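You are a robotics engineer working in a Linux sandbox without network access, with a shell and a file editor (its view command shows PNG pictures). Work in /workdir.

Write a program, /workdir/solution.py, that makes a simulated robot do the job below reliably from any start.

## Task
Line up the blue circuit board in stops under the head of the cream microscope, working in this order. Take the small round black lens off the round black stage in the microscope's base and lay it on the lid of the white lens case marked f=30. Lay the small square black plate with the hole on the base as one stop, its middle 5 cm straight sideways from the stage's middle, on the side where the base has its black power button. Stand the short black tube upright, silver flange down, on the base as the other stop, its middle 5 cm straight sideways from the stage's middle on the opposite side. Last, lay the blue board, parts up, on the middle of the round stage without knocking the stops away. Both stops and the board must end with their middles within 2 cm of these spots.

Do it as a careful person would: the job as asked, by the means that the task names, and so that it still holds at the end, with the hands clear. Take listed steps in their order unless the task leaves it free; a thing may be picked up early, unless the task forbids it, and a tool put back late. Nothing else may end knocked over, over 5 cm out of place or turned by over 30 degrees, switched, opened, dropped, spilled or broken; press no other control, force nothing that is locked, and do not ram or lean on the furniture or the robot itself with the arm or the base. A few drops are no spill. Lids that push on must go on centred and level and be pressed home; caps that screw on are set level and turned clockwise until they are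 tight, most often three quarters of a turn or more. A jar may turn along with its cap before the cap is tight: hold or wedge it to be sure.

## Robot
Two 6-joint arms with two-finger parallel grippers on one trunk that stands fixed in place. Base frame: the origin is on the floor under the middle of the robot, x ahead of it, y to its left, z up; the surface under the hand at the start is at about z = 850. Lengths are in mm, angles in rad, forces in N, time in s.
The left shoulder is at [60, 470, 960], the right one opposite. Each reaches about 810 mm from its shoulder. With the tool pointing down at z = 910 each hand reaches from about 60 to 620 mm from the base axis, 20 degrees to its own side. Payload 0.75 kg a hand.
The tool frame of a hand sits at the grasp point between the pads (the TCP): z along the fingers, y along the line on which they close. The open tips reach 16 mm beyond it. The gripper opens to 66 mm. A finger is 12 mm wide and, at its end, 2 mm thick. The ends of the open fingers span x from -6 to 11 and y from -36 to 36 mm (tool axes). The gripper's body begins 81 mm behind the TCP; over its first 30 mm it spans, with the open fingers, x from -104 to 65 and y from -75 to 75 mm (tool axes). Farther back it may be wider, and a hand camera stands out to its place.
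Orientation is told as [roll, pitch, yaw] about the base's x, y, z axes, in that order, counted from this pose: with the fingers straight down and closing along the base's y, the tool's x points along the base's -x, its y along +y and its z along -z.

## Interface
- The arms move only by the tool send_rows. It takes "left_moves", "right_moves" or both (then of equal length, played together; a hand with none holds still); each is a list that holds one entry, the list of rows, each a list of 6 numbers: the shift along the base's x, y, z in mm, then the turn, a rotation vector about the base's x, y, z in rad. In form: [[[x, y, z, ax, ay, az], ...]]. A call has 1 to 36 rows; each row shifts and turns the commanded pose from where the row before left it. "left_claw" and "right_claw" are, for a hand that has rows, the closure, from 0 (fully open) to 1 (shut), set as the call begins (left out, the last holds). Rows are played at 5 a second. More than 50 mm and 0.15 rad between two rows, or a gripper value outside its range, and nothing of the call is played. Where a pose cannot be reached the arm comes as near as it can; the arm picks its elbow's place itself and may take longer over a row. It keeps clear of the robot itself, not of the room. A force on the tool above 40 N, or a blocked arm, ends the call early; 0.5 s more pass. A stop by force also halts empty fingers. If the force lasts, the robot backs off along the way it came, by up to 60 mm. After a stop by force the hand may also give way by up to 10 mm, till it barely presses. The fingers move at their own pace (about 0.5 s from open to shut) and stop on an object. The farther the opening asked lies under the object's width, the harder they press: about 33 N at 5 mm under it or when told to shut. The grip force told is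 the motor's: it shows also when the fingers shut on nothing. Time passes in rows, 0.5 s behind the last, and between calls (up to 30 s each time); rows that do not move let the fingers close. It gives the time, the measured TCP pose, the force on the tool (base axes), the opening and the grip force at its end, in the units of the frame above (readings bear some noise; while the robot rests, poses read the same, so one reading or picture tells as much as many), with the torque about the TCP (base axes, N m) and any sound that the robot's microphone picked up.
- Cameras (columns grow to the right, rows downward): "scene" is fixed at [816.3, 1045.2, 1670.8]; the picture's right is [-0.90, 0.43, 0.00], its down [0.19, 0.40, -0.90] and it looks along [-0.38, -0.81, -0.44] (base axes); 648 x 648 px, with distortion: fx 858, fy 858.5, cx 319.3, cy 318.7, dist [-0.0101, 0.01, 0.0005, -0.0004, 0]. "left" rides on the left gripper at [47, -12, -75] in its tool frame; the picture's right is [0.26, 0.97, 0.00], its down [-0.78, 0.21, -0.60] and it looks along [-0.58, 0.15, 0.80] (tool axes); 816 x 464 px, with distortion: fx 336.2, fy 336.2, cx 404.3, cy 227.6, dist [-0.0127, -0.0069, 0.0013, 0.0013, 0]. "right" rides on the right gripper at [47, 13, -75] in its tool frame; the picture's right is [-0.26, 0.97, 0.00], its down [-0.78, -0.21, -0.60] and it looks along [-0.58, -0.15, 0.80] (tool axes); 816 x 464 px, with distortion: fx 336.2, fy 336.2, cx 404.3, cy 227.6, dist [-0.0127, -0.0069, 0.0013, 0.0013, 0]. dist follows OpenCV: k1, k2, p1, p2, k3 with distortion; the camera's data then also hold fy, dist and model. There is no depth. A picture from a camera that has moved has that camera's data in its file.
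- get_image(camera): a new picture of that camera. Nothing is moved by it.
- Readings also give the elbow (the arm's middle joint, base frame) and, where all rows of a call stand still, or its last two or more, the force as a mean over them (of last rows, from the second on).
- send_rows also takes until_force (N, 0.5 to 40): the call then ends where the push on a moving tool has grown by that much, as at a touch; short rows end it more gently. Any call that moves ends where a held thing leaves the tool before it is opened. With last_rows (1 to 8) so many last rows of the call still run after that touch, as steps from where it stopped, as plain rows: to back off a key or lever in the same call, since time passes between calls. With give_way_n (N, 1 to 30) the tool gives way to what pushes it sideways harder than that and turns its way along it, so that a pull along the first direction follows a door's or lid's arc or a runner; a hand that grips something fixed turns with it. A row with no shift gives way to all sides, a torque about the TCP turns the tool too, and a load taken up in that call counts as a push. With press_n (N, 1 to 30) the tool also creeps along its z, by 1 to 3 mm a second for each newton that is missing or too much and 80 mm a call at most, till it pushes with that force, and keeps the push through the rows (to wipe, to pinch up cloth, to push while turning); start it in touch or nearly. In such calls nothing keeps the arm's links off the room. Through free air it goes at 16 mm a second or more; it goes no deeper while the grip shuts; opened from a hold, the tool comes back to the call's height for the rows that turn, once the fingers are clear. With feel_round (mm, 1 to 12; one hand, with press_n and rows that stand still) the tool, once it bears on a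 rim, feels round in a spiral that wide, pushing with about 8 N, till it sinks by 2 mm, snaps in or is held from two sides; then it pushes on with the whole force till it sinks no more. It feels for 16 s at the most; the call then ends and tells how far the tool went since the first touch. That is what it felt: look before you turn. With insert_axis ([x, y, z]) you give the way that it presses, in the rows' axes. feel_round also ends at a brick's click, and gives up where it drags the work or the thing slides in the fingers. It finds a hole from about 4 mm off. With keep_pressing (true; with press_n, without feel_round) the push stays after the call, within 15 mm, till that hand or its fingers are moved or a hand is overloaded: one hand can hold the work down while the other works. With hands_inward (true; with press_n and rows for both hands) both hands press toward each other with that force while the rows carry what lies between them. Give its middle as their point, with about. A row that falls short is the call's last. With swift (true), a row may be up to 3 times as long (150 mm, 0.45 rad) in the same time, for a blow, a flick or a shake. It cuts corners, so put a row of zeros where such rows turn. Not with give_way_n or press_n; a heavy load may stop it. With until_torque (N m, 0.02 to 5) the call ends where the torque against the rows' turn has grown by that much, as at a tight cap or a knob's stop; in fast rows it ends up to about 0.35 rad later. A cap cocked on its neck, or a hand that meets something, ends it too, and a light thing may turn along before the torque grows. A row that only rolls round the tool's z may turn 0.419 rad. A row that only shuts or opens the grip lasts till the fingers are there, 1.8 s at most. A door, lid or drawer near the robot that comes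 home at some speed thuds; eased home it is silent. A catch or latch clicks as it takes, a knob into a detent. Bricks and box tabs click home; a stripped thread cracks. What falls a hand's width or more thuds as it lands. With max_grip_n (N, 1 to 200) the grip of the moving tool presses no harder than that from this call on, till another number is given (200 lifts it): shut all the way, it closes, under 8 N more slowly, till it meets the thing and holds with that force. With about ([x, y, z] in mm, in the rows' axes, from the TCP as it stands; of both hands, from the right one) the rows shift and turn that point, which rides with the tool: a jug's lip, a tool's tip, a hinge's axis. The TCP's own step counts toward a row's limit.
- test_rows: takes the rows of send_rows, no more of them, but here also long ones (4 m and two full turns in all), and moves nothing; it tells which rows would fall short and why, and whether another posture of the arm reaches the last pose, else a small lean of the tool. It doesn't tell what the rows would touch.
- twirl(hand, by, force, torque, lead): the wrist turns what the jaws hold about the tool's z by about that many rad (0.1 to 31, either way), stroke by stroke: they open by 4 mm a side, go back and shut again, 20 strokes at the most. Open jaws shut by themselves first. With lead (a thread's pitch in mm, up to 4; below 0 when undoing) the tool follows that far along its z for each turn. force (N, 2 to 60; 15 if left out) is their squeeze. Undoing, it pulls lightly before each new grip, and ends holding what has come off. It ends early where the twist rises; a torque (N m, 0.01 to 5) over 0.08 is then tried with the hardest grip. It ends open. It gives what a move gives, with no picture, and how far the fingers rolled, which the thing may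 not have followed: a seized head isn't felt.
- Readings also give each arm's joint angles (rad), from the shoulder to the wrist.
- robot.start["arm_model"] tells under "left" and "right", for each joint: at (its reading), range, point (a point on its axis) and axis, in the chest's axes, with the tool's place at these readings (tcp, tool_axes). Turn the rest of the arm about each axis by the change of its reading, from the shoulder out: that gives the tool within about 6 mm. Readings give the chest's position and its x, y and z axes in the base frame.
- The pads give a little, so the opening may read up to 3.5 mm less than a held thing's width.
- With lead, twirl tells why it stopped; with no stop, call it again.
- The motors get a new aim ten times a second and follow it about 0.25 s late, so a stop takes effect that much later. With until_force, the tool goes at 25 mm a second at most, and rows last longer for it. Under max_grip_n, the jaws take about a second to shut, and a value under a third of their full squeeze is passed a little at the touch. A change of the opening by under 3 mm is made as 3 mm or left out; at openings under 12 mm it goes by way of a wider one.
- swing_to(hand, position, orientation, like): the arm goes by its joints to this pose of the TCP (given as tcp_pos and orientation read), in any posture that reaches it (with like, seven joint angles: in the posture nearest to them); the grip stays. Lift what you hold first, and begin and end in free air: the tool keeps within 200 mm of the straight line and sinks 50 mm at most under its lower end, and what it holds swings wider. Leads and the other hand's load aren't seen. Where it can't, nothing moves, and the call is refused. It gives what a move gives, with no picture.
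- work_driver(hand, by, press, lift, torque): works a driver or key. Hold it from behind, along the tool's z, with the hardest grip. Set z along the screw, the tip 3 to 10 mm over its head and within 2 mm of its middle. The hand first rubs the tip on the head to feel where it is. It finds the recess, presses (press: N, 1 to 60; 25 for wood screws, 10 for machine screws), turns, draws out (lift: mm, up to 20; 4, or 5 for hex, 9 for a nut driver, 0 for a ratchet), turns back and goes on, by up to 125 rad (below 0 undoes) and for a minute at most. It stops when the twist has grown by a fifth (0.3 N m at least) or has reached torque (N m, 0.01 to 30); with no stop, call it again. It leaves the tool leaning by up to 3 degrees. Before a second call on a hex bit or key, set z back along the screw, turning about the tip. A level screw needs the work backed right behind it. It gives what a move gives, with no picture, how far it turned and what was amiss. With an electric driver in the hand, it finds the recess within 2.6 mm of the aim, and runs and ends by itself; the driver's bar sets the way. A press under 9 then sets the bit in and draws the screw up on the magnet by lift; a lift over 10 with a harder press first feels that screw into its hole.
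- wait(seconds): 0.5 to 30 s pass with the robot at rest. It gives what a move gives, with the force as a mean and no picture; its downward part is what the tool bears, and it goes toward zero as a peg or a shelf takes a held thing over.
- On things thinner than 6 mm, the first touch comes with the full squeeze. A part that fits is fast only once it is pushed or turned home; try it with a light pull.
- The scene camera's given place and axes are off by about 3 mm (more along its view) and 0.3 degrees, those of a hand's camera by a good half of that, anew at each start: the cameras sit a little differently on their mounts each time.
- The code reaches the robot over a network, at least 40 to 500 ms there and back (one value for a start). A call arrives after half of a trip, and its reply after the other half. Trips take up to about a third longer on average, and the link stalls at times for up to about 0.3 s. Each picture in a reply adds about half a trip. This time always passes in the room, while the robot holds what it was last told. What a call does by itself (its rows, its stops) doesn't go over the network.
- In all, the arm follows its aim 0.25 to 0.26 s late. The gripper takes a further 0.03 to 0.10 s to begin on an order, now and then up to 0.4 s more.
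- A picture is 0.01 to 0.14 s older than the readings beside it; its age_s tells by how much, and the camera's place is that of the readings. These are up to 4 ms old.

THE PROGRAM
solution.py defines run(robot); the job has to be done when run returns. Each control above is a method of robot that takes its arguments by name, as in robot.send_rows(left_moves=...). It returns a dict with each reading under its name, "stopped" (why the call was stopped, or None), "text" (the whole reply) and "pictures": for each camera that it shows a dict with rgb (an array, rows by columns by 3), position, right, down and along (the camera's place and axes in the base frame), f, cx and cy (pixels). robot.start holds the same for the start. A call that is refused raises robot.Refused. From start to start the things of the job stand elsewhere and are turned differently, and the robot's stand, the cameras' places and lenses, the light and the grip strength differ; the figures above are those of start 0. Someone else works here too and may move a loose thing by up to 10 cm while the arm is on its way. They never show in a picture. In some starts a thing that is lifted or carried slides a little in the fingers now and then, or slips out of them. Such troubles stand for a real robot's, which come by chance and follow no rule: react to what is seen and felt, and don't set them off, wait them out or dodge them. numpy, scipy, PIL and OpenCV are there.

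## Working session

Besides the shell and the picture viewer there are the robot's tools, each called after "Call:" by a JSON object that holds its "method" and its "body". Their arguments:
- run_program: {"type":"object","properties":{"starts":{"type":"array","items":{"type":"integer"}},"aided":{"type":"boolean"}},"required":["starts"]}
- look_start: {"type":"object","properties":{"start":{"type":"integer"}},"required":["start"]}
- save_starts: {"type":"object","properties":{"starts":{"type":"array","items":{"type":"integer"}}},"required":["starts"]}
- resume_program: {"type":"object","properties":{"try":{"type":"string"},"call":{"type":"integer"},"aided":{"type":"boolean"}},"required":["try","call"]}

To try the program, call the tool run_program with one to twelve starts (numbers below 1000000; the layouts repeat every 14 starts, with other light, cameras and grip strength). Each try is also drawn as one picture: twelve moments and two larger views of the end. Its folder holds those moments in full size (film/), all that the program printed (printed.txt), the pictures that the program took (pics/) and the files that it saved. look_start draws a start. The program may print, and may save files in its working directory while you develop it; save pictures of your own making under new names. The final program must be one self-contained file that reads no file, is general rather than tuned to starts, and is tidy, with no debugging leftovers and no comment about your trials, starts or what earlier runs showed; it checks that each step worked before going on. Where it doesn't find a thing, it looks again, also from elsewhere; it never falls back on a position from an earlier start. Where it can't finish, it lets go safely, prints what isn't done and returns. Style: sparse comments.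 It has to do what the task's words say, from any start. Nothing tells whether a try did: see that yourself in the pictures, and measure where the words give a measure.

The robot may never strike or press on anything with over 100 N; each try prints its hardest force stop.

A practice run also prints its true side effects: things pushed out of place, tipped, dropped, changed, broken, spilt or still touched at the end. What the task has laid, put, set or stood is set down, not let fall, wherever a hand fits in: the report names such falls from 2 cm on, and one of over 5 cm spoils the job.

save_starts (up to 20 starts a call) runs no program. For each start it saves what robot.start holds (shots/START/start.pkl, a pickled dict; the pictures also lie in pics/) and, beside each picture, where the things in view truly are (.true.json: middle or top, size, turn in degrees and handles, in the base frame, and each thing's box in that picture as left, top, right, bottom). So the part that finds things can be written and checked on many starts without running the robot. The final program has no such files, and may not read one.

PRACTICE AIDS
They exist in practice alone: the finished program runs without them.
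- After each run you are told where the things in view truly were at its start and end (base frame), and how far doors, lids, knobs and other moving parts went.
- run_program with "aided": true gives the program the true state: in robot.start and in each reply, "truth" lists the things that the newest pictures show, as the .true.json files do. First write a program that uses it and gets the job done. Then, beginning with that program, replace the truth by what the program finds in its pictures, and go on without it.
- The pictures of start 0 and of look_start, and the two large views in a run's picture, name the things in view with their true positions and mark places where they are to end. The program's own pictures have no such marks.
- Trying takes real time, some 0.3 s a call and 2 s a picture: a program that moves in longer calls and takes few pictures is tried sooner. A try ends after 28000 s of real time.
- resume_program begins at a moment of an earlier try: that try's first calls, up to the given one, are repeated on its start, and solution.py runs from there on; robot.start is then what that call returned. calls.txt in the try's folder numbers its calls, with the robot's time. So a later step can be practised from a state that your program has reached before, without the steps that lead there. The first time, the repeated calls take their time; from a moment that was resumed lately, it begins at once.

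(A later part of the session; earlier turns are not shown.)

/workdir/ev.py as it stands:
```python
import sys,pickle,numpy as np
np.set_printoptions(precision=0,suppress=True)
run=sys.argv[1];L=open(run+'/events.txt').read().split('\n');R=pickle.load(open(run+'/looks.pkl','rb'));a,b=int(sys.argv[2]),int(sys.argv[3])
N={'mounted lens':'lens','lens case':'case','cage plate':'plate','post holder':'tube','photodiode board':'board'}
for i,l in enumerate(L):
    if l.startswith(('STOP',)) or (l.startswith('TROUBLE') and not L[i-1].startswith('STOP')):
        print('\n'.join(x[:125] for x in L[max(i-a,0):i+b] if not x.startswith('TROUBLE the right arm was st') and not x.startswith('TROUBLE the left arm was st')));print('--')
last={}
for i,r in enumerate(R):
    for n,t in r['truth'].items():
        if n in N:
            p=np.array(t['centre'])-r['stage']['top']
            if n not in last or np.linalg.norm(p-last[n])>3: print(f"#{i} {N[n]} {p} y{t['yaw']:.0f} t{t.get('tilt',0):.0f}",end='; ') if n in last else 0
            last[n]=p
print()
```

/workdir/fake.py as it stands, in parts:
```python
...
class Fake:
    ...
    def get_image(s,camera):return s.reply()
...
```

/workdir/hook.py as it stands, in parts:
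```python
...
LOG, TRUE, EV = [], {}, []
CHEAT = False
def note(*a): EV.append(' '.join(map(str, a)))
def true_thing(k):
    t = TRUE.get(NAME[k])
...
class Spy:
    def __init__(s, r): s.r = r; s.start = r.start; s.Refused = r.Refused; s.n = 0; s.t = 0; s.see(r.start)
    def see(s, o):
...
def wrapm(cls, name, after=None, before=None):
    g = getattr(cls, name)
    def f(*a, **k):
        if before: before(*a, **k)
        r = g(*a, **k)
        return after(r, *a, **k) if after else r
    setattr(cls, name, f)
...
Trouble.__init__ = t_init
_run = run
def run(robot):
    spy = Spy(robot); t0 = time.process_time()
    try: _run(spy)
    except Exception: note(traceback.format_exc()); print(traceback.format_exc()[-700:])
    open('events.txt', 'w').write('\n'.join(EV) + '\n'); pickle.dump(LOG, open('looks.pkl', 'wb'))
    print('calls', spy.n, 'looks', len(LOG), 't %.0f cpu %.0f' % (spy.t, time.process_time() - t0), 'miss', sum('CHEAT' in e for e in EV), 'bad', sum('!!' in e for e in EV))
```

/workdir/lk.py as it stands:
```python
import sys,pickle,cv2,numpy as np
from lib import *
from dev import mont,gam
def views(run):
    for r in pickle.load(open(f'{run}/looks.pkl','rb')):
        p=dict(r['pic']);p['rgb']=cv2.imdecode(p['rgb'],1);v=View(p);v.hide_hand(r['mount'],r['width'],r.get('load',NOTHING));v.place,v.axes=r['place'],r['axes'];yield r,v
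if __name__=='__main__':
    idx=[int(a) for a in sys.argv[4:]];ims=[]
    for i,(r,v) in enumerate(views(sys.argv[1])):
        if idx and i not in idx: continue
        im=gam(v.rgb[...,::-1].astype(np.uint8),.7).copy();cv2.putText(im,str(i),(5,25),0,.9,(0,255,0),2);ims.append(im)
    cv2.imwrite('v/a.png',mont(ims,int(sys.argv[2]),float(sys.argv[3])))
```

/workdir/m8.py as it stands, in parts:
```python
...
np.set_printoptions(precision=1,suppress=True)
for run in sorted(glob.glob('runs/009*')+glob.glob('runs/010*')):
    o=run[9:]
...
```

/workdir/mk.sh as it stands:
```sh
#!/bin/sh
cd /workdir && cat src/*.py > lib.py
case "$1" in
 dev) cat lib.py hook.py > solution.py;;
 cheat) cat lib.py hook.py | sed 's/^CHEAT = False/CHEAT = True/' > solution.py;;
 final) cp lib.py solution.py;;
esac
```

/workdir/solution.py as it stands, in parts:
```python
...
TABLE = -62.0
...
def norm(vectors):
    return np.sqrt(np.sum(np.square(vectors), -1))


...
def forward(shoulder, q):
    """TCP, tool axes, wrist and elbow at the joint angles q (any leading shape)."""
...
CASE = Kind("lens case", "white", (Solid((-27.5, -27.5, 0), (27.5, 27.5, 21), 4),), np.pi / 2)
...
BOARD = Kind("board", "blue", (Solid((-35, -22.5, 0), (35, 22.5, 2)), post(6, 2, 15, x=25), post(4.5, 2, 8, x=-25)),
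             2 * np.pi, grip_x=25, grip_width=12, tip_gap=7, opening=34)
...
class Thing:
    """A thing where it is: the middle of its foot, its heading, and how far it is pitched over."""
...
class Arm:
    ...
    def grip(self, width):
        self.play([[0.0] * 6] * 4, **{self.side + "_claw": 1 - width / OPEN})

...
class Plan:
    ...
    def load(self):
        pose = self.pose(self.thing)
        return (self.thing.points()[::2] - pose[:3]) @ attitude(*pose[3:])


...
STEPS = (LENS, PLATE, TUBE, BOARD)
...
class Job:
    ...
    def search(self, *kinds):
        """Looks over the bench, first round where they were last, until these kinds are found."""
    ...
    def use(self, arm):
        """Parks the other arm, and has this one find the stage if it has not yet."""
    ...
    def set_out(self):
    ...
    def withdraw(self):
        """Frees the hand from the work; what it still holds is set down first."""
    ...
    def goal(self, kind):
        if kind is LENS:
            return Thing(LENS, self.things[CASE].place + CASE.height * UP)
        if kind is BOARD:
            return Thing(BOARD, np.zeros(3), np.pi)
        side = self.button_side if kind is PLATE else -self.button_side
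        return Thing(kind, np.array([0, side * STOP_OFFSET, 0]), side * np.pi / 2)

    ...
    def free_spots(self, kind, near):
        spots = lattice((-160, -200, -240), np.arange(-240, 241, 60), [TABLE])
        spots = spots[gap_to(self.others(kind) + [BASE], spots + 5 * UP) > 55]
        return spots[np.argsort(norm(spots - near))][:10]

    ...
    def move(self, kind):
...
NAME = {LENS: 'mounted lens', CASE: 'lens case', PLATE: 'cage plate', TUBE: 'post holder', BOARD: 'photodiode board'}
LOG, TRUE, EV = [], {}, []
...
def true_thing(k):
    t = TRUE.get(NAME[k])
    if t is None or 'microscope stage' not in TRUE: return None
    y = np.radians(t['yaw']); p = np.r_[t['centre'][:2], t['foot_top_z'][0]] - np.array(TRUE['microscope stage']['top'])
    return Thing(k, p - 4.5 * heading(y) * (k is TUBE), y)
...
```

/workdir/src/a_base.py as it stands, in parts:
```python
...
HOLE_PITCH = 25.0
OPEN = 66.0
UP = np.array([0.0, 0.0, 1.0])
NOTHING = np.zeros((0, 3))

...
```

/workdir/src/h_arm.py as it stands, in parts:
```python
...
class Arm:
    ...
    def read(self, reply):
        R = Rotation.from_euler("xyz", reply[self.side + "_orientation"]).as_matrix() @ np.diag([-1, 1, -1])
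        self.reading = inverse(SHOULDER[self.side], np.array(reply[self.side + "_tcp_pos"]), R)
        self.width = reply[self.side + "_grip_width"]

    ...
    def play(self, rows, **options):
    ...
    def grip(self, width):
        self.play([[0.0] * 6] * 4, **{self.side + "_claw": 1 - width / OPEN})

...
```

View /workdir/v/a.png

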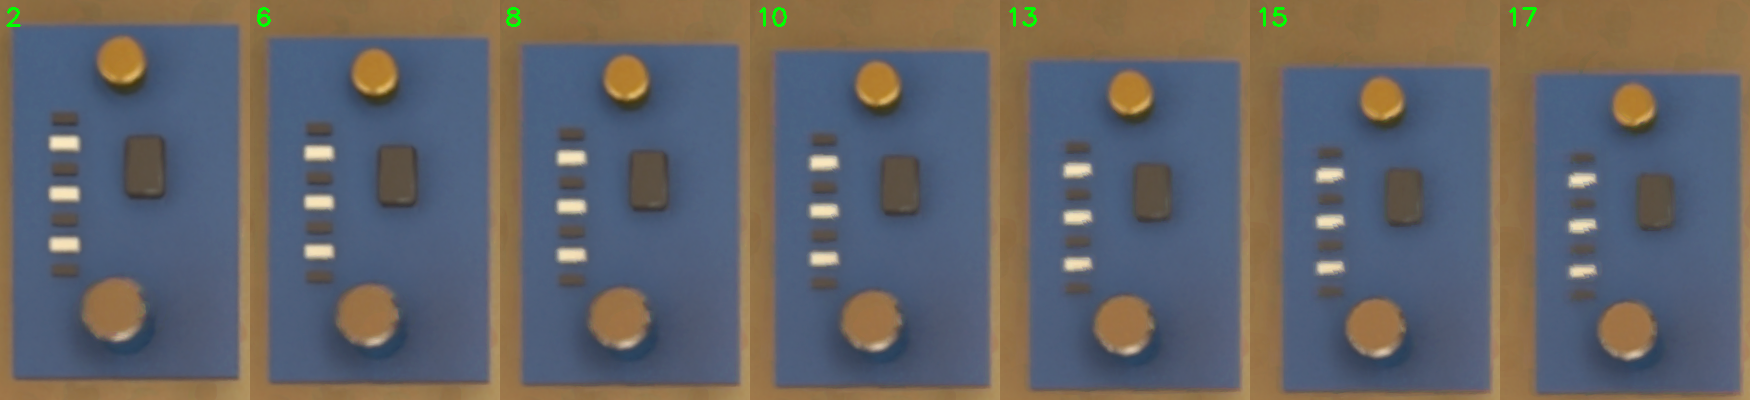

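```bash
cd /workdir && sed -n '77,82p' runs/010_start6/calls.txt | cut -c1-260; ls runs/010_start6; grep -n 'PLAN' runs/010_start3/events.txt
```

```text
77 168.8 s send_rows
78 170.5 s send_rows
79 174.0 s send_rows
80 178.4 s send_rows
81 179.9 s send_rows
82 181.6 s send_rows
calls.txt
events.txt
film
film.png
looks.pkl
pics
printed.txt
solution.py
9:PLAN lens right m4.0 tilt 52 az 10>10 [ 0.7 -0.1  0. ] > [-51.  164.6 -41. ]
28:PLAN plate left m12.0 tilt 30 az -119>-95 [-201.2  195.   -62. ] > [-160.  120.  -62.]
57:PLAN plate right m9.2 tilt 43 az -5>0 [-159.9  118.7  -62. ] > [ 0. 52.  0.]
78:PLAN tube right m12.0 tilt 43 az -29>0 [-191.9   21.6  -62. ] > [  0. -52.   0.]
100:PLAN board right m8.5 tilt 43 az 5>5 [-170.7 -259.5  -62. ] > [0. 0. 0.]
118:PLAN board right m5.4 tilt 40 az 102>50 [-217.3 -262.   -62. ] > [0. 0. 0.]
```

```bash
cd /workdir && python3 - <<'E'
def sub(f,a,b):
    s=open(f).read(); assert s.count(a)==1,(f,a,s.count(a)); open(f,'w').write(s.replace(a,b))
sub('src/h_arm.py','''**{self.side + "_claw": 1 - width / OPEN})''','''max_grip_n=GRIP_FORCE, **{self.side + "_claw": 1 - width / OPEN})''')
sub('src/a_base.py','OPEN = 66.0\n','OPEN = 66.0\nGRIP_FORCE = 9.0\n')
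sub('src/h_arm.py','self.play([[0.0] * 6] * 4,','self.play([[0.0] * 6] * 6,')
sub('hook.py','_run = run\n','''STATE = None
class Saver(pickle.Pickler):
    def persistent_id(s, o): return 'robot' if isinstance(o, Spy) else o.name if isinstance(o, Kind) else 'class ' + o.__name__ if isinstance(o, type) and globals().get(o.__name__) is o and o.__module__ == Job.__module__ else None
    def reducer_override(s, o): return (object.__new__, (type(o),), o.__dict__) if type(o).__module__ == Job.__module__ and not isinstance(o, type) and not callable(o) else NotImplemented
def save_state(job, *a):
    try: Saver(open(f'state_{job.robot.n}.pkl', 'wb')).dump(job.__dict__)
    except Exception as e: note('nosave', e)
def restore(r, job, robot):
    if STATE:
        import base64, io
        class L(pickle.Unpickler):
            def persistent_load(s, i): return robot if i == 'robot' else globals()[i[6:]] if i.startswith('class ') else next(k for k in globals().values() if isinstance(k, Kind) and k.name == i)
        job.__dict__.update(L(io.BytesIO(base64.b64decode(STATE))).load())
wrapm(Job, 'move', before=save_state)
wrapm(Job, 'withdraw', before=lambda job: job.in_work and save_state(job))
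wrapm(Job, '__init__', restore)
_run = run
''')
sub('hook.py','''    spy = Spy(robot); t0''','''    spy = Spy(robot)
    if STATE:
        spy.start = dict(robot.start); spy.start['pictures'] = {c: robot.get_image(camera=c)['pictures'][c] for c in ('left', 'right', 'scene')}; spy.last = spy.start
    t0''')
sub('hook.py',"s.n = 0; s.t = 0;","s.n = FIRST; s.t = 0;")
sub('hook.py',"CHEAT = False\n","CHEAT = False\nFIRST = 0\n")
open('res.sh','w').write('''#!/bin/sh
# res.sh MODE RUN CALL
cd /workdir && ./mk.sh $1 && python3 -c "
import base64
s=open('solution.py').read().replace('STATE = None','STATE = %r'%base64.b64encode(open('runs/$2/state_$3.pkl','rb').read())).replace('FIRST = 0','FIRST = $3 + 3')
open('solution.py','w').write(s)"
''')
E
chmod +x res.sh; ./mk.sh cheat; python3 -c "import solution"
```

```text
(no output)
```

Call:
{"method": "run_program", "body": {"starts": [3,6,9], "aided": true}}

```text
start 3: the program ran to its end; ended at 313 s after 125 calls; force stops 0; side effects: none; picture: runs/011_start3/film.png
truly, at the start (base frame, mm): mounted lens middle [550.0, -100.0, 918.0], turned 180.0 degrees; lens case middle [499.0, 66.0, 861.0], turned 71.0 degrees; cage plate middle [349.0, 95.0, 854.0], turned 147.0 degrees; microscope stage top [550.0, -100.0, 912.0], turned -90.0 degrees; post holder middle [361.0, -83.0, 869.0], turned -58.0 degrees; photodiode board middle [379.0, -359.0, 858.0], turned 180.0 degrees; stereo microscope power button middle [447.0, -30.0, 878.0], slid to -0.0 (shut 0.0, open 2.0); microscope head middle [576.0, -100.0, 1120.0], slid to 23.8 (shut 0.0, open 24.0); stereo microscope middle [580.0, -100.0, 1016.0], turned -90.0 degrees; plastic wrapping film middle [447.0, 318.0, 853.0], its own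 corners [[559.0, 450.0, 858.0], [321.0, 425.0, 850.0], [357.0, 186.0, 856.0], [546.0, 206.0, 850.0]], 92% lying open; parts box middle [625.0, 110.0, 864.0], turned -92.0 degrees; microscope focus knob middle [680.0, -138.0, 1000.0], turned to 297.3 degrees (shut 0.0, open 300.0); fibre holder middle [590.0, -360.0, 858.0], turned 180.0 degrees
truly, at the end (base frame, mm): mounted lens middle [497.0, 66.0, 878.0], turned -180.0 degrees; lens case middle [499.0, 66.0, 861.0], turned 71.0 degrees; cage plate middle [550.0, -48.0, 916.0], turned -180.0 degrees; microscope stage top [550.0, -100.0, 912.0], turned -90.0 degrees; post holder middle [552.0, -153.0, 931.0], turned -23.0 degrees; photodiode board middle [549.0, -103.0, 920.0], turned -179.0 degrees; plastic wrapping film middle [447.0, 318.0, 853.0], its own corners [[559.0, 450.0, 858.0], [321.0, 425.0, 850.0], [357.0, 186.0, 856.0], [546.0, 206.0, 850.0]], 92% lying open; fusion splicer power button middle [563.0, -640.0, 958.0], slid to -0.0 (shut 0.0, open 2.0)
truly, parts that move: stereo microscope power button slides from 0 (shut) to 2 (open) mm: -0 at the start, -0 to -0 on the way, -0 at the end; microscope head slides from 0 (shut) to 24 (open) mm: 23.8 at the start, 23.8 to 23.8 on the way, 23.8 at the end; microscope focus knob turns from 0 (shut) to 300 (open) degrees: 297.3 at the start, 297.2 to 297.3 on the way, 297.2 at the end; fusion splicer power button slides from 0 (shut) to 2 (open) mm: -0 at the start, -0 to -0 on the way, -0 at the end; hand power meter power button slides from 0 (shut) to 2 (open) mm: -0 at the start, -0 to -0 on the way, -0 at the end
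The lens is on its case and the board lies between the stops.
calls 125 looks 32 t 313 cpu 18 miss 0 bad 2

start 6: the program ran to its end; ended at 465 s after 175 calls; force stops 0; side effects: post holder tipped; picture: runs/011_start6/film.png
truly, at the start (base frame, mm): mounted lens middle [700.0, -550.0, 918.0], turned -180.0 degrees; lens case middle [531.0, -434.0, 861.0], turned -107.0 degrees; cage plate middle [453.0, -372.0, 854.0], turned 110.0 degrees; microscope stage top [700.0, -550.0, 912.0], turned -90.0 degrees; post holder middle [462.0, -524.0, 869.0], turned 113.0 degrees; photodiode board middle [463.0, -718.0, 858.0], turned -180.0 degrees; stereo microscope power button middle [597.0, -480.0, 878.0], slid to -0.0 (shut 0.0, open 2.0)
truly, at the end (base frame, mm): mounted lens middle [531.0, -433.0, 878.0], turned 179.0 degrees; lens case middle [531.0, -434.0, 861.0], turned -107.0 degrees; cage plate middle [699.0, -496.0, 916.0], turned 170.0 degrees; microscope stage top [700.0, -550.0, 912.0], turned -90.0 degrees; post holder middle [754.0, -575.0, 925.0], turned -94.0 degrees; photodiode board middle [699.0, -551.0, 920.0], turned 178.0 degrees
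truly, parts that move: stereo microscope power button slides from 0 (shut) to 2 (open) mm: -0 at the start, -0 to -0 on the way, -0 at the end; microscope head slides from 0 (shut) to 24 (open) mm: 23.8 at the start, 23.8 to 23.8 on the way, 23.8 at the end; microscope zoom knob turns from 0 (shut) to 120 (open) degrees: 0 at the start, 0 to 0 on the way, 0 at the end; microscope focus knob turns from 0 (shut) to 300 (open) degrees: 297.3 at the start, 297.1 to 297.3 on the way, 297.1 at the end; hand power meter power button slides from 0 (shut) to 2 (open) mm: -0 at the start, -0 to -0 on the way, -0 at the end
Not checked: the tube was set in its place but did not show there.
The lens is on its case and the board lies between the stops.
calls 175 looks 65 t 465 cpu 44 miss 0 bad 1

start 9: the program ran to its end; ended at 342 s after 130 calls; force stops 0; side effects: none; picture: runs/011_start9/film.png
truly, at the start (base frame, mm): mounted lens middle [550.0, 0.0, 918.0], turned 180.0 degrees; lens case middle [433.0, 187.0, 861.0], turned 56.0 degrees; cage plate middle [328.0, 71.0, 854.0], turned -78.0 degrees; microscope stage top [550.0, 0.0, 912.0], turned -90.0 degrees; post holder middle [368.0, -171.0, 869.0], turned 24.0 degrees; photodiode board middle [469.0, -169.0, 858.0], turned 180.0 degrees; stereo microscope power button middle [447.0, 70.0, 878.0], slid to -0.0 (shut 0.0, open 2.0); microscope head middle [576.0, 0.0, 1120.0], slid to 23.8 (shut 0.0, open 24.0); microscope zoom knob middle [600.0, 47.0, 1110.0], turned to 0.0 degrees (shut 0.0, open 120.0); stereo microscope middle [580.0, 0.0, 1016.0], turned -90.0 degrees; plastic wrapping film middle [447.0, 418.0, 853.0], its own corners [[559.0, 550.0, 858.0], [321.0, 525.0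, 850.0], [357.0, 286.0, 856.0], [546.0, 306.0, 850.0]], 92% lying open; fibre holder middle [590.0, -260.0, 858.0], turned 180.0 degrees; microscope focus knob middle [680.0, -38.0, 1000.0], turned to 297.3 degrees (shut 0.0, open 300.0); parts box middle [625.0, 210.0, 864.0], turned -92.0 degrees
truly, at the end (base frame, mm): mounted lens middle [433.0, 186.0, 878.0], turned 178.0 degrees; lens case middle [433.0, 187.0, 861.0], turned 56.0 degrees; cage plate middle [552.0, 51.0, 916.0], turned -90.0 degrees; microscope stage top [550.0, 0.0, 912.0], turned -90.0 degrees; post holder middle [555.0, -49.0, 931.0], turned 15.0 degrees; photodiode board middle [551.0, -9.0, 920.0], turned -179.0 degrees; plastic wrapping film middle [447.0, 418.0, 853.0], its own corners [[559.0, 550.0, 858.0], [321.0, 525.0, 850.0], [357.0, 286.0, 856.0], [546.0, 306.0, 850.0]], 92% lying open; fusion splicer power button middle [563.0, -540.0, 958.0], slid to -0.0 (shut 0.0, open 2.0)
truly, parts that move: stereo microscope power button slides from 0 (shut) to 2 (open) mm: -0 at the start, -0 to -0 on the way, -0 at the end; microscope head slides from 0 (shut) to 24 (open) mm: 23.8 at the start, 23.8 to 23.8 on the way, 23.8 at the end; microscope zoom knob turns from 0 (shut) to 120 (open) degrees: 0 at the start, 0 to 0 on the way, 0 at the end; microscope focus knob turns from 0 (shut) to 300 (open) degrees: 297.3 at the start, 297.2 to 297.3 on the way, 297.2 at the end; fusion splicer power button slides from 0 (shut) to 2 (open) mm: -0 at the start, -0 to -0 on the way, -0 at the end; splicer wind cover turns from 0 (shut) to 100 (open) degrees: -0 at the start, -0 to -0 on the way, -0 at the end
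Trying again: the left arm was stopped: stopped in row 10 (left hand): the held thing left the tool; the commanded pose is now the measured one
Trying again: the fingers did not close on the tube
The lens is on its case and the board lies between the stops.
calls 130 looks 35 t 342 cpu 19 miss 2 bad 2
```

```bash
cd /workdir && for s in 6 9; do echo == $s; python3 ev.py runs/011_start$s 4 4; done; grep -A24 'PLAN tube' runs/011_start6/events.txt | cut -c1-140; grep -A22 'PLAN board' runs/011_start9/events.txt | tail -16| cut -c1-140; sed -i "s#glob.glob('runs/009\*')+glob.glob('runs/010\*')#glob.glob(sys.argv[1])#" m7.py m8.py; python3 m7.py 'runs/011*'
```

```text
== 6
#5 lens [-243.   84.   27.] y179 t0; #6 lens [-170.  116.  -23.] y179 t0; #7 lens [-169.  117.  -34.] y179 t0; #10 plate [-70.  53.  21.] y170 t3; #11 plate [-8. 51.  9.] y170 t4; #12 plate [-1. 54.  4.] y170 t0; #15 tube [-85. -53.  20.] y-36 t56; #16 tube [-32. -53.  24.] y-129 t110; #17 tube [-34. -34.  13.] y-103 t97; #34 tube [-18. -30.  13.] y-93 t97; #34 board [-71. -13.  29.] y178 t3; #35 tube [ 46. -24.  13.] y-94 t97; #35 board [-8. -1. 18.] y178 t3; #36 tube [ 54. -25.  13.] y-94 t97; #36 board [-1. -1.  8.] y178 t0; 
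== 9
 look 13 call 43 l cam [-250.   76.   51.] grid  w 59.9 | late0.7 | unsure  btn0.0
  go 44 t120 pace 4 miss [-0.1  0.2 -0.1] [ 0.  -0.1  0.1 -0.1 -0.1 -0.2] F [-0. -2.  5.] bend 1.48 w 59.9
  go 45 t122 pace 4 miss [ 0.5 -0.   0.1] [ 0.   0.   0.   0.2 -0.   0.2] F [-0. -2.  6.] bend 1.48 w 59.9
  grip 46 0 -> 39.3 9.0
STOP 47 stopped in row 10 (left hand): the held thing left the tool; the commanded pose is now the measured one 
  grip 48 0 -> 0.0 26.2
  grip 49 60 -> 60.0 0.1
--
 look 21 call 79 r cam [-209. -197.   55.] grid  w 57.0 | tube0.2 | unsure  btn0.0
  go 80 t215 pace 4 miss [ 1.7 -0.6  0.8] [-0.3 -0.1 -0.2  0.4 -0.2 -0.5] F [1. 2. 6.] bend 2.12 w 57.0
  go 81 t217 pace 4 miss [-0.9  0.6  0.2] [ 0.2 -0.   0.1 -0.5  0.2  0.8] F [1. 2. 5.] bend 2.12 w 57.0
  grip 82 0 -> 30.2 9.1
TROUBLE the fingers did not close on the tube
  grip 83 58 -> 58.3 0.1
  go 84 t227 pace 10 miss [-0.2  0.9 -0.6] [-0.1  0.1  0.2 -0.9 -0.5  0.7] F [10. 11. -6.] bend 2.13 w 58.3
  grip 85 66.0 -> 65.9 0.1
--
#9 lens [-149.  263.   29.] y178 t1; #10 lens [-117.  188.  -23.] y178 t0; #11 lens [-117.  186.  -34.] y178 t0; #17 plate [-70.  53.  27.] y-90 t1; #18 plate [-8. 52. 15.] y-90 t0; #19 plate [ 2. 51.  4.] y-90 t0; #25 tube [-65. -50.  41.] y16 t0; #26 tube [ -3. -50.  31.] y15 t0; #27 tube [  5. -49.  19.] y15 t0; #30 board [-70.  -8.  31.] y-180 t0; #31 board [-7.  2. 20.] y-179 t0; #32 board [ 1. -9.  8.] y-179 t0; 
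PLAN tube right m12.0 tilt 40 az 113>0 [-235.4   22.6  -62. ] > [  0. -52.   0.]
  go 49 t131 pace 30 miss [ 0.   0.2 -0.1] [-0.   0.2 -0.2  0.1  0.2 -0.3] F [-7.  4.  1.] bend 1.07 w 66.0
 look 13 call 50 r cam [-207.  -12.  104.] grid  w 66.0 | tube1.4 | unsure  btn1.1
  grip 51 58 -> 57.0 0.1
  go 52 t137 pace 10 miss [-0.7 -0.7 -0.6] [-0.1  0.1 -0.  -0.1  0.1  0. ] F [ 2. -2.  5.] bend 1.21 w 57.0
 look 14 call 53 r cam [-216.    5.   59.] grid  w 57.0 | tube1.4 | unsure  btn1.1
  go 54 t139 pace 4 miss [-0.7 -0.4 -1.5] [-0.   0.1  0.2 -0.2 -0.2 -0. ] F [ 3. -2.  6.] bend 1.22 w 57.0
  go 55 t141 pace 4 miss [-0.3  0.9  0.2] [ 0.1 -0.1  0.2  0.  -0.1  0.1] F [-5.  2.  3.] bend 1.22 w 57.0
  grip 56 0 -> 25.1 9.2
  go 57 t149 pace 10 miss [-0.4 -0.9 -0.7] [-0.2 -0.1  0.4  0.1 -0.3 -0.1] F [ 1.  0. -8.] bend 1.11 w 24.8
  go 59 t158 pace 18 miss [-0.2 -0.8  0.9] [-0.2 -0.1  0.1  0.8  0.  -1. ] F [-15.   4.   0.] bend 1.35 w 23.2
 look 15 call 60 r cam [-93. -65. 134.] grid stage w 23.2 | late0.4 | unsure  btn1.1
  go 61 t161 pace 10 miss [-0.  -0.2  0.9] [ 0.1 -0.1 -0.  -0.9 -0.   0.8] F [-20.   6.  -1.] bend 1.02 w 23.2
 look 16 call 62 r cam [-30. -64. 123.] grid  w 23.2 | late0.3 | unsure  btn1.1
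  go 63 t164 pace 4 miss [ 1.3  2.  10. ] [ 0.2 -0.9  0.3  0.1 -0.6 -0. ] F [ 2. -1. 12.] bend 1.00 w 23.2
  grip 64 58 -> 58.2 0.2
  go 65 t169 pace 10 miss [ 0.   2.  -0.8] [ 0.1 -0.1  0.4  0.6 -0.3 -0.6] F [20. -5. -2.] bend 1.17 w 58.2
  grip 66 66.0 -> 66.0 0.0
 look 17 call 67 r cam [-68. -62. 155.] grid  w 66.0 | late0.5 tube TILTED | unsure tube btn1.1
  go 68 t174 pace 30 miss [ 0.7 -2.1  1.8] [-0.2  0.2 -0.6  0.1  0.4 -0.2] F [ 5. -1. -6.] bend 1.18 w 66.0
 look 18 call 69 r cam [-98. -73. 231.] grid  w 66.0 | late1.1 tube TILTED | unsure tube btn1.1
  go 70 t177 pace 30 miss [0.3 1.4 0.5] [ 0.2 -0.1  0.1 -0.1 -0.2  0. ] F [16. -6.  2.] bend 1.57 w 66.0
 look 19 call 71 r cam [-167.  -62.  218.] grid stage w 66.0 | late1.2 tube TILTED | unsure tube btn1.1
  go 72 t181 pace 30 miss [-0.4 -0.7 -0.1] [-0.1  0.1 -0.2 -0.3  0.2  0.1] F [13. -7.  1.] bend 1.78 w 66.0
 look 20 call 73 r cam [-261.  -87.  232.] grid  w 66.0 | late1.4 tube TILTED | unsure tube btn2.3
  go 112 t289 pace 4 miss [-0.2  0.1 -0.4] [ 0.1  0.1  0.  -0.5  0.1  0.6] F [-1. -2.  7.] bend 1.83 w 33.1
  grip 113 0 -> 10.8 12.5
  go 114 t297 pace 10 miss [-0.  -1.1  0.2] [ 0.  -0.1  0.  -0.2  0.3  0.1] F [  1.  -0. -10.] bend 1.74 w 10.8
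  go 115 t300 pace 18 miss [-0.8 -0.3  0.3] [-0.  -0.2  0.3  0.3 -0.2 -0.5] F [-11. -19.  -2.] bend 1.10 w 10.8
 look 30 call 116 r cam [-117.  -29.  124.] grid  w 10.8 | lens0.7 | unsure  btn0.0
  go 117 t303 pace 10 miss [-1.7  0.7 -0.2] [ 0.3 -0.1  0.2 -0.5  0.1  0.4] F [-16. -23.  -2.] bend 0.82 w 10.8
  go 118 t305 pace 4 miss [0.2 1.3 0.7] [-0.   0.1 -0.2  0.4 -0.2 -0.6] F [-16. -22.  -2.] bend 0.82 w 10.8
 look 31 call 119 r cam [-53. -18. 113.] grid  w 10.8 | late0.6 tube0.8 | unsure  btn0.0
  go 120 t308 pace 4 miss [ 0.  -0.8  1.5] [-0.  -0.3  0.3 -0.2 -0.1  0.6] F [-8. -8.  4.] bend 0.81 w 10.8
  grip 121 34 -> 33.8 0.0
  go 122 t312 pace 10 miss [ 0.1 -1.2  0.8] [-0.1 -0.4  0.6 -0.2 -0.4  0.6] F [ 0. -1. -9.] bend 0.82 w 33.8
  grip 123 66.0 -> 65.9 0.2
 look 32 call 124 r cam [-66. -26. 162.] grid stage w 65.9 | late1.0 tube0.5 oard!! [ 2. -9.  0.] e[1.3 0.3 0. ] y180 | unsure  btn0.0
  go 125 t323 pace 30 miss [ 0.   0.3 -0.2] [ 0.5  0.3 -0.2 -0.4  0.4  0.5] F [10.  2. 10.] bend 1.60 w 65.9
  go 126 t330 pace 30 miss [ 0.6 -0.   0.4] [-0.1  0.2 -0.4  0.3  0.4  0.7] F [-10.   7.  -3.] bend 1.13 w 65.9
 look 33 call 127 l cam [-67. 205. 284.] grid  w 65.9 | case0.7 lens0.9 late1.4 tube0.7 | unsure oard btn0.0
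start3 l0 l-0 p-1 p-1 p-3 p-4 t-2 t-2 b-1 b-0
start6 l1 l1 p-6/3 p-6/4 b-3/3 b-3/3
start9 l1 l1 p1 p-0 t2 t2 b-0 b-0
```

```bash
cd /workdir && cat > exp1.py <<'E'

# ======== experiment: carry one thing to and fro
def work(job):
    global GRIP_FORCE
    job.set_out(); job.use(job.arm); job.search(CASE, *STEPS)
    spots = [s for s in job.free_spots(BOARD, np.array([-170, -150, TABLE]))]
    spots = [np.array([-150., -230, TABLE]), np.array([-60., -170, TABLE])]
    out = []
    for n in range(18):
        GRIP_FORCE = (200, 12)[n % 2]
        job.goal = lambda kind: Thing(BOARD, max(spots, key=lambda s: norm(s - job.things[BOARD].place)), np.pi) if kind is BOARD else Job.goal(job, kind)
        n0 = len(LOG); res = 'ok'
        try:
            job.withdraw(); job.arm.grip(OPEN); job.search(BOARD)
            if BOARD in job.unsure: out.append('lost'); break
            p0 = job.things[BOARD].place; job.move(BOARD)
        except Trouble as t:
            res = str(t)[-75:-45] if 'stopped' in str(t) else str(t)
            if 'stopped' in str(t):
                at = forward(job.arm.shoulder, job.arm.joints)[0]; job.robot.get_image(camera='scene'); job.robot.get_image(camera=job.arm.side); tt = true_thing(BOARD)
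                res = f"SLIP {str(t)[26:45]} at {at.round()} from {p0.round()} to {tt.place.round()} y{np.degrees(tt.yaw):.0f} t{TRUE[NAME[BOARD]]['tilt']}"
        for r in LOG[n0:]:
            if len(r['load']) and NAME[BOARD] in r['truth']:
                p, R, _, _ = forward(r['shoulder'], r['joints']); t = r['truth'][NAME[BOARD]]; d = t['foot_top_z'][0] - 912 - (p + r['load'] @ R.T)[:, 2].min()
                if d < -1.8: res += f" {d:.0f}/{t['tilt']:.0f}"
        out.append(f'{GRIP_FORCE}:{res}')
    print(' | '.join(out))
Job.work = work
E
./mk.sh cheat && cat exp1.py >> solution.py && python3 -c "import solution"
```

```text
(no output)
```

Call:
{"method": "run_program", "body": {"starts": [3,9,17,23], "aided": true}}

```text
start 3: the program ran to its end; ended at 791 s after 369 calls; force stops 0; side effects: none; picture: runs/012_start3/film.png
truly, at the start (base frame, mm): mounted lens middle [550.0, -100.0, 918.0], turned 180.0 degrees; lens case middle [499.0, 66.0, 861.0], turned 71.0 degrees; cage plate middle [349.0, 95.0, 854.0], turned 147.0 degrees; microscope stage top [550.0, -100.0, 912.0], turned -90.0 degrees; post holder middle [361.0, -83.0, 869.0], turned -58.0 degrees; photodiode board middle [379.0, -359.0, 858.0], turned 180.0 degrees; stereo microscope power button middle [447.0, -30.0, 878.0], slid to -0.0 (shut 0.0, open 2.0); microscope head middle [576.0, -100.0, 1120.0], slid to 23.8 (shut 0.0, open 24.0); stereo microscope middle [580.0, -100.0, 1016.0], turned -90.0 degrees; plastic wrapping film middle [447.0, 318.0, 853.0], its own corners [[559.0, 450.0, 858.0], [321.0, 425.0, 850.0], [357.0, 186.0, 856.0], [546.0, 206.0, 850.0]], 92% lying open; parts box middle [625.0, 110.0, 864.0], turned -92.0 degrees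; microscope focus knob middle [680.0, -138.0, 1000.0], turned to 297.3 degrees (shut 0.0, open 300.0); fibre holder middle [590.0, -360.0, 858.0], turned 180.0 degrees
truly, at the end (base frame, mm): mounted lens middle [550.0, -100.0, 918.0], turned 180.0 degrees; lens case middle [499.0, 66.0, 861.0], turned 71.0 degrees; cage plate middle [349.0, 95.0, 854.0], turned 147.0 degrees; microscope stage top [550.0, -100.0, 912.0], turned -90.0 degrees; post holder middle [361.0, -83.0, 869.0], turned -58.0 degrees; photodiode board middle [488.0, -275.0, 858.0], turned -176.0 degrees; plastic wrapping film middle [447.0, 318.0, 853.0], its own corners [[559.0, 450.0, 858.0], [321.0, 425.0, 850.0], [357.0, 186.0, 856.0], [546.0, 206.0, 850.0]], 92% lying open; fusion splicer power button middle [563.0, -640.0, 958.0], slid to -0.0 (shut 0.0, open 2.0)
truly, parts that move: stereo microscope power button slides from 0 (shut) to 2 (open) mm: -0 at the start, -0 to -0 on the way, -0 at the end; microscope head slides from 0 (shut) to 24 (open) mm: 23.8 at the start, 23.8 to 23.8 on the way, 23.8 at the end; microscope focus knob turns from 0 (shut) to 300 (open) degrees: 297.3 at the start, 297.3 to 297.3 on the way, 297.3 at the end; fusion splicer power button slides from 0 (shut) to 2 (open) mm: -0 at the start, -0 to -0 on the way, -0 at the end
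200:ok | 12:ok -5/4 -7/6 | 200:ok | 12:ok | 200:SLIP  stopped in row 13  at [-184. -237.   40.] from [-153. -238.  -62.] to [-214. -237.  -62.] y-145 t0 | 12:ok | 200:ok | 12:ok | 200:ok | 12:ok | 200:SLIP  stopped in row 11  at [-180. -226.   42.] from [ -61. -169.  -62.] to [-190. -188.  -62.] y-168 t0 | 12:ok | 200:ok | 12:ok | 200:ok | 12:ok | 200:ok | 12:ok
Not done: the lens is not in its place.
Not done: the plate is not in its place.
Not done: the tube is not in its place.
Not done: the board is not in its place.
calls 369 looks 89 t 791 cpu 30 miss 0 bad 5

start 9: the program ran to its end; ended at 705 s after 341 calls; force stops 0; side effects: none; picture: runs/012_start9/film.png
truly, at the start (base frame, mm): mounted lens middle [550.0, 0.0, 918.0], turned 180.0 degrees; lens case middle [433.0, 187.0, 861.0], turned 56.0 degrees; cage plate middle [328.0, 71.0, 854.0], turned -78.0 degrees; microscope stage top [550.0, 0.0, 912.0], turned -90.0 degrees; post holder middle [368.0, -171.0, 869.0], turned 24.0 degrees; photodiode board middle [469.0, -169.0, 858.0], turned 180.0 degrees; stereo microscope power button middle [447.0, 70.0, 878.0], slid to -0.0 (shut 0.0, open 2.0); microscope head middle [576.0, 0.0, 1120.0], slid to 23.8 (shut 0.0, open 24.0); microscope zoom knob middle [600.0, 47.0, 1110.0], turned to 0.0 degrees (shut 0.0, open 120.0); stereo microscope middle [580.0, 0.0, 1016.0], turned -90.0 degrees; plastic wrapping film middle [447.0, 418.0, 853.0], its own corners [[559.0, 550.0, 858.0], [321.0, 525.0, 850.0], [357.0, 286.0, 856.0], [546.0, 306.0, 850.0]], 92% lying open; fibre holder middle [590.0, -260.0, 858.0], turned 180.0 degrees; microscope focus knob middle [680.0, -38.0, 1000.0], turned to 297.3 degrees (shut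 0.0, open 300.0); parts box middle [625.0, 210.0, 864.0], turned -92.0 degrees
truly, at the end (base frame, mm): mounted lens middle [550.0, 0.0, 918.0], turned 180.0 degrees; lens case middle [433.0, 187.0, 861.0], turned 56.0 degrees; cage plate middle [328.0, 71.0, 854.0], turned -78.0 degrees; microscope stage top [550.0, 0.0, 912.0], turned -90.0 degrees; post holder middle [368.0, -171.0, 869.0], turned 24.0 degrees; photodiode board middle [400.0, -235.0, 858.0], turned -178.0 degrees; plastic wrapping film middle [447.0, 418.0, 853.0], its own corners [[559.0, 550.0, 858.0], [321.0, 525.0, 850.0], [357.0, 286.0, 856.0], [546.0, 306.0, 850.0]], 92% lying open; fusion splicer power button middle [563.0, -540.0, 958.0], slid to -0.0 (shut 0.0, open 2.0)
truly, parts that move: stereo microscope power button slides from 0 (shut) to 2 (open) mm: -0 at the start, -0 to -0 on the way, -0 at the end; microscope head slides from 0 (shut) to 24 (open) mm: 23.8 at the start, 23.8 to 23.8 on the way, 23.8 at the end; microscope zoom knob turns from 0 (shut) to 120 (open) degrees: 0 at the start, 0 to 0 on the way, 0 at the end; microscope focus knob turns from 0 (shut) to 300 (open) degrees: 297.3 at the start, 297.3 to 297.3 on the way, 297.3 at the end; fusion splicer power button slides from 0 (shut) to 2 (open) mm: -0 at the start, -0 to -0 on the way, -0 at the end; splicer wind cover turns from 0 (shut) to 100 (open) degrees: -0 at the start, -0 to -0 on the way, -0 at the end; fusion splicer splice button slides from 0 (shut) to 2 (open) mm: -0 at the start, -0 to -0 on the way, -0 at the end
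200:ok | 12:SLIP  stopped in row 10  at [-183. -234.   20.] from [-150. -234.  -62.] to [-167. -242.  -62.] y161 t0 | 200:SLIP  stopped in row 7 ( at [-198. -232.   -4.] from [-166. -241.  -62.] to [-169. -241.  -62.] y161 t0 | 12:ok | 200:ok | 12:ok | 200:ok | 12:ok | 200:ok -2/4 -4/5 | 12:ok -3/3 -4/3 | 200:ok -4/4 -3/4 | 12:ok | 200:SLIP  stopped in row 13  at [-258. -269.   40.] from [-225. -273.  -62.] to [-237. -270.  -62.] y-113 t0 | 12:ok | 200:ok | 12:SLIP  stopped in row 9 ( at [-181. -239.   16.] from [-147. -243.  -62.] to [-155. -244.  -62.] y165 t0 | 200:ok | 12:ok
Not done: the lens is not in its place.
Not done: the plate is not in its place.
Not done: the tube is not in its place.
Not done: the board is not in its place.
calls 341 looks 83 t 705 cpu 29 miss 0 bad 7

start 17: the program ran to its end; ended at 714 s after 348 calls; force stops 0; side effects: none; picture: runs/012_start17/film.png
truly, at the start (base frame, mm): mounted lens middle [550.0, -100.0, 918.0], turned -180.0 degrees; lens case middle [499.0, 66.0, 861.0], turned 71.0 degrees; cage plate middle [349.0, 95.0, 854.0], turned 147.0 degrees; microscope stage top [550.0, -100.0, 912.0], turned -90.0 degrees; post holder middle [361.0, -83.0, 869.0], turned -58.0 degrees; photodiode board middle [379.0, -359.0, 858.0], turned -180.0 degrees; stereo microscope power button middle [447.0, -30.0, 878.0], slid to -0.0 (shut 0.0, open 2.0); microscope head middle [576.0, -100.0, 1120.0], slid to 23.8 (shut 0.0, open 24.0); fibre holder middle [590.0, -360.0, 858.0], turned 180.0 degrees; stereo microscope middle [580.0, -100.0, 1016.0], turned -90.0 degrees; microscope focus knob middle [680.0, -137.0, 1000.0], turned to 297.3 degrees (shut 0.0, open 300.0); plastic wrapping film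 middle [447.0, 318.0, 853.0], its own corners [[559.0, 450.0, 858.0], [320.0, 425.0, 850.0], [357.0, 186.0, 856.0], [546.0, 206.0, 850.0]], 92% lying open; fibre holder middle [590.0, -470.0, 858.0], turned 180.0 degrees; parts box middle [625.0, 110.0, 864.0], turned -92.0 degrees
truly, at the end (base frame, mm): mounted lens middle [550.0, -100.0, 918.0], turned -180.0 degrees; lens case middle [499.0, 66.0, 861.0], turned 71.0 degrees; cage plate middle [349.0, 95.0, 854.0], turned 147.0 degrees; microscope stage top [550.0, -100.0, 912.0], turned -90.0 degrees; post holder middle [361.0, -83.0, 869.0], turned -58.0 degrees; photodiode board middle [397.0, -331.0, 858.0], turned -163.0 degrees; plastic wrapping film middle [447.0, 318.0, 853.0], its own corners [[559.0, 450.0, 858.0], [320.0, 425.0, 850.0], [357.0, 186.0, 856.0], [546.0, 206.0, 850.0]], 92% lying open; fusion splicer power button middle [563.0, -640.0, 958.0], slid to -0.0 (shut 0.0, open 2.0)
truly, parts that move: stereo microscope power button slides from 0 (shut) to 2 (open) mm: -0 at the start, -0 to -0 on the way, -0 at the end; microscope head slides from 0 (shut) to 24 (open) mm: 23.8 at the start, 23.8 to 23.8 on the way, 23.8 at the end; microscope focus knob turns from 0 (shut) to 300 (open) degrees: 297.3 at the start, 297.3 to 297.3 on the way, 297.3 at the end; fusion splicer power button slides from 0 (shut) to 2 (open) mm: -0 at the start, -0 to -0 on the way, -0 at the end
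200:ok | 12:ok | 200:ok | 12:ok | 200:ok | 12:ok -4/3 | 200:ok | 12:ok | 200:ok | 12:ok | 200:the board is not where it was | 12:ok | 200:ok | 12:SLIP  stopped in row 9 ( at [-173. -224.   16.] from [-141. -226.  -62.] to [-152. -224.  -62.] y-160 t0 | 200:SLIP  stopped in row 9 ( at [-185. -233.   -4.] from [-152. -223.  -62.] to [-159. -221.  -62.] y-150 t0 | 12:ok | 200:ok | 12:SLIP  stopped in row 9 ( at [-186. -236.    9.] from [-153. -236.  -62.] to [-153. -231.  -62.] y-163 t0
Not done: the lens is not in its place.
Not done: the plate is not in its place.
Not done: the tube is not in its place.
Not done: the board is not in its place.
calls 348 looks 84 t 714 cpu 28 miss 1 bad 8

start 23: the program ran to its end; ended at 871 s after 359 calls; force stops 0; side effects: none; picture: runs/012_start23/film.png
truly, at the start (base frame, mm): mounted lens middle [550.0, 0.0, 918.0], turned 180.0 degrees; lens case middle [433.0, 187.0, 861.0], turned 56.0 degrees; cage plate middle [328.0, 71.0, 854.0], turned -78.0 degrees; microscope stage top [550.0, 0.0, 912.0], turned -90.0 degrees; post holder middle [368.0, -171.0, 869.0], turned 24.0 degrees; photodiode board middle [469.0, -169.0, 858.0], turned 180.0 degrees; stereo microscope power button middle [447.0, 70.0, 878.0], slid to -0.0 (shut 0.0, open 2.0); microscope head middle [576.0, 0.0, 1120.0], slid to 23.8 (shut 0.0, open 24.0); stereo microscope middle [580.0, 0.0, 1016.0], turned -90.0 degrees; plastic wrapping film middle [447.0, 418.0, 853.0], its own corners [[559.0, 550.0, 858.0], [321.0, 525.0, 850.0], [357.0, 286.0, 856.0], [546.0, 306.0, 850.0]], 92% lying open; fibre holder middle [590.0, -260.0, 858.0], turned 180.0 degrees; parts box middle [625.0, 210.0, 864.0], turned -92.0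 degrees; microscope focus knob middle [680.0, -38.0, 1000.0], turned to 297.3 degrees (shut 0.0, open 300.0)
truly, at the end (base frame, mm): mounted lens middle [550.0, 0.0, 918.0], turned 180.0 degrees; lens case middle [433.0, 187.0, 861.0], turned 56.0 degrees; cage plate middle [328.0, 71.0, 854.0], turned -78.0 degrees; microscope stage top [550.0, 0.0, 912.0], turned -90.0 degrees; post holder middle [368.0, -171.0, 869.0], turned 24.0 degrees; photodiode board middle [399.0, -227.0, 858.0], turned 179.0 degrees; plastic wrapping film middle [447.0, 418.0, 853.0], its own corners [[559.0, 550.0, 858.0], [321.0, 525.0, 850.0], [357.0, 286.0, 856.0], [546.0, 306.0, 850.0]], 92% lying open; fusion splicer power button middle [563.0, -540.0, 958.0], slid to -0.0 (shut 0.0, open 2.0)
truly, parts that move: stereo microscope power button slides from 0 (shut) to 2 (open) mm: -0 at the start, -0 to -0 on the way, -0 at the end; microscope head slides from 0 (shut) to 24 (open) mm: 23.8 at the start, 23.8 to 23.8 on the way, 23.8 at the end; microscope focus knob turns from 0 (shut) to 300 (open) degrees: 297.3 at the start, 297.3 to 297.3 on the way, 297.3 at the end; fusion splicer power button slides from 0 (shut) to 2 (open) mm: -0 at the start, -0 to -0 on the way, -0 at the end
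200:ok | 12:ok | 200:ok | 12:ok | 200:ok | 12:the board is not where it was | 200:ok | 12:ok | 200:ok | 12:ok | 200:ok | 12:ok | 200:ok | 12:ok | 200:ok | 12:ok | 200:ok | 12:ok
Not done: the lens is not in its place.
Not done: the plate is not in its place.
Not done: the tube is not in its place.
Not done: the board is not in its place.
calls 359 looks 92 t 871 cpu 34 miss 0 bad 11
```

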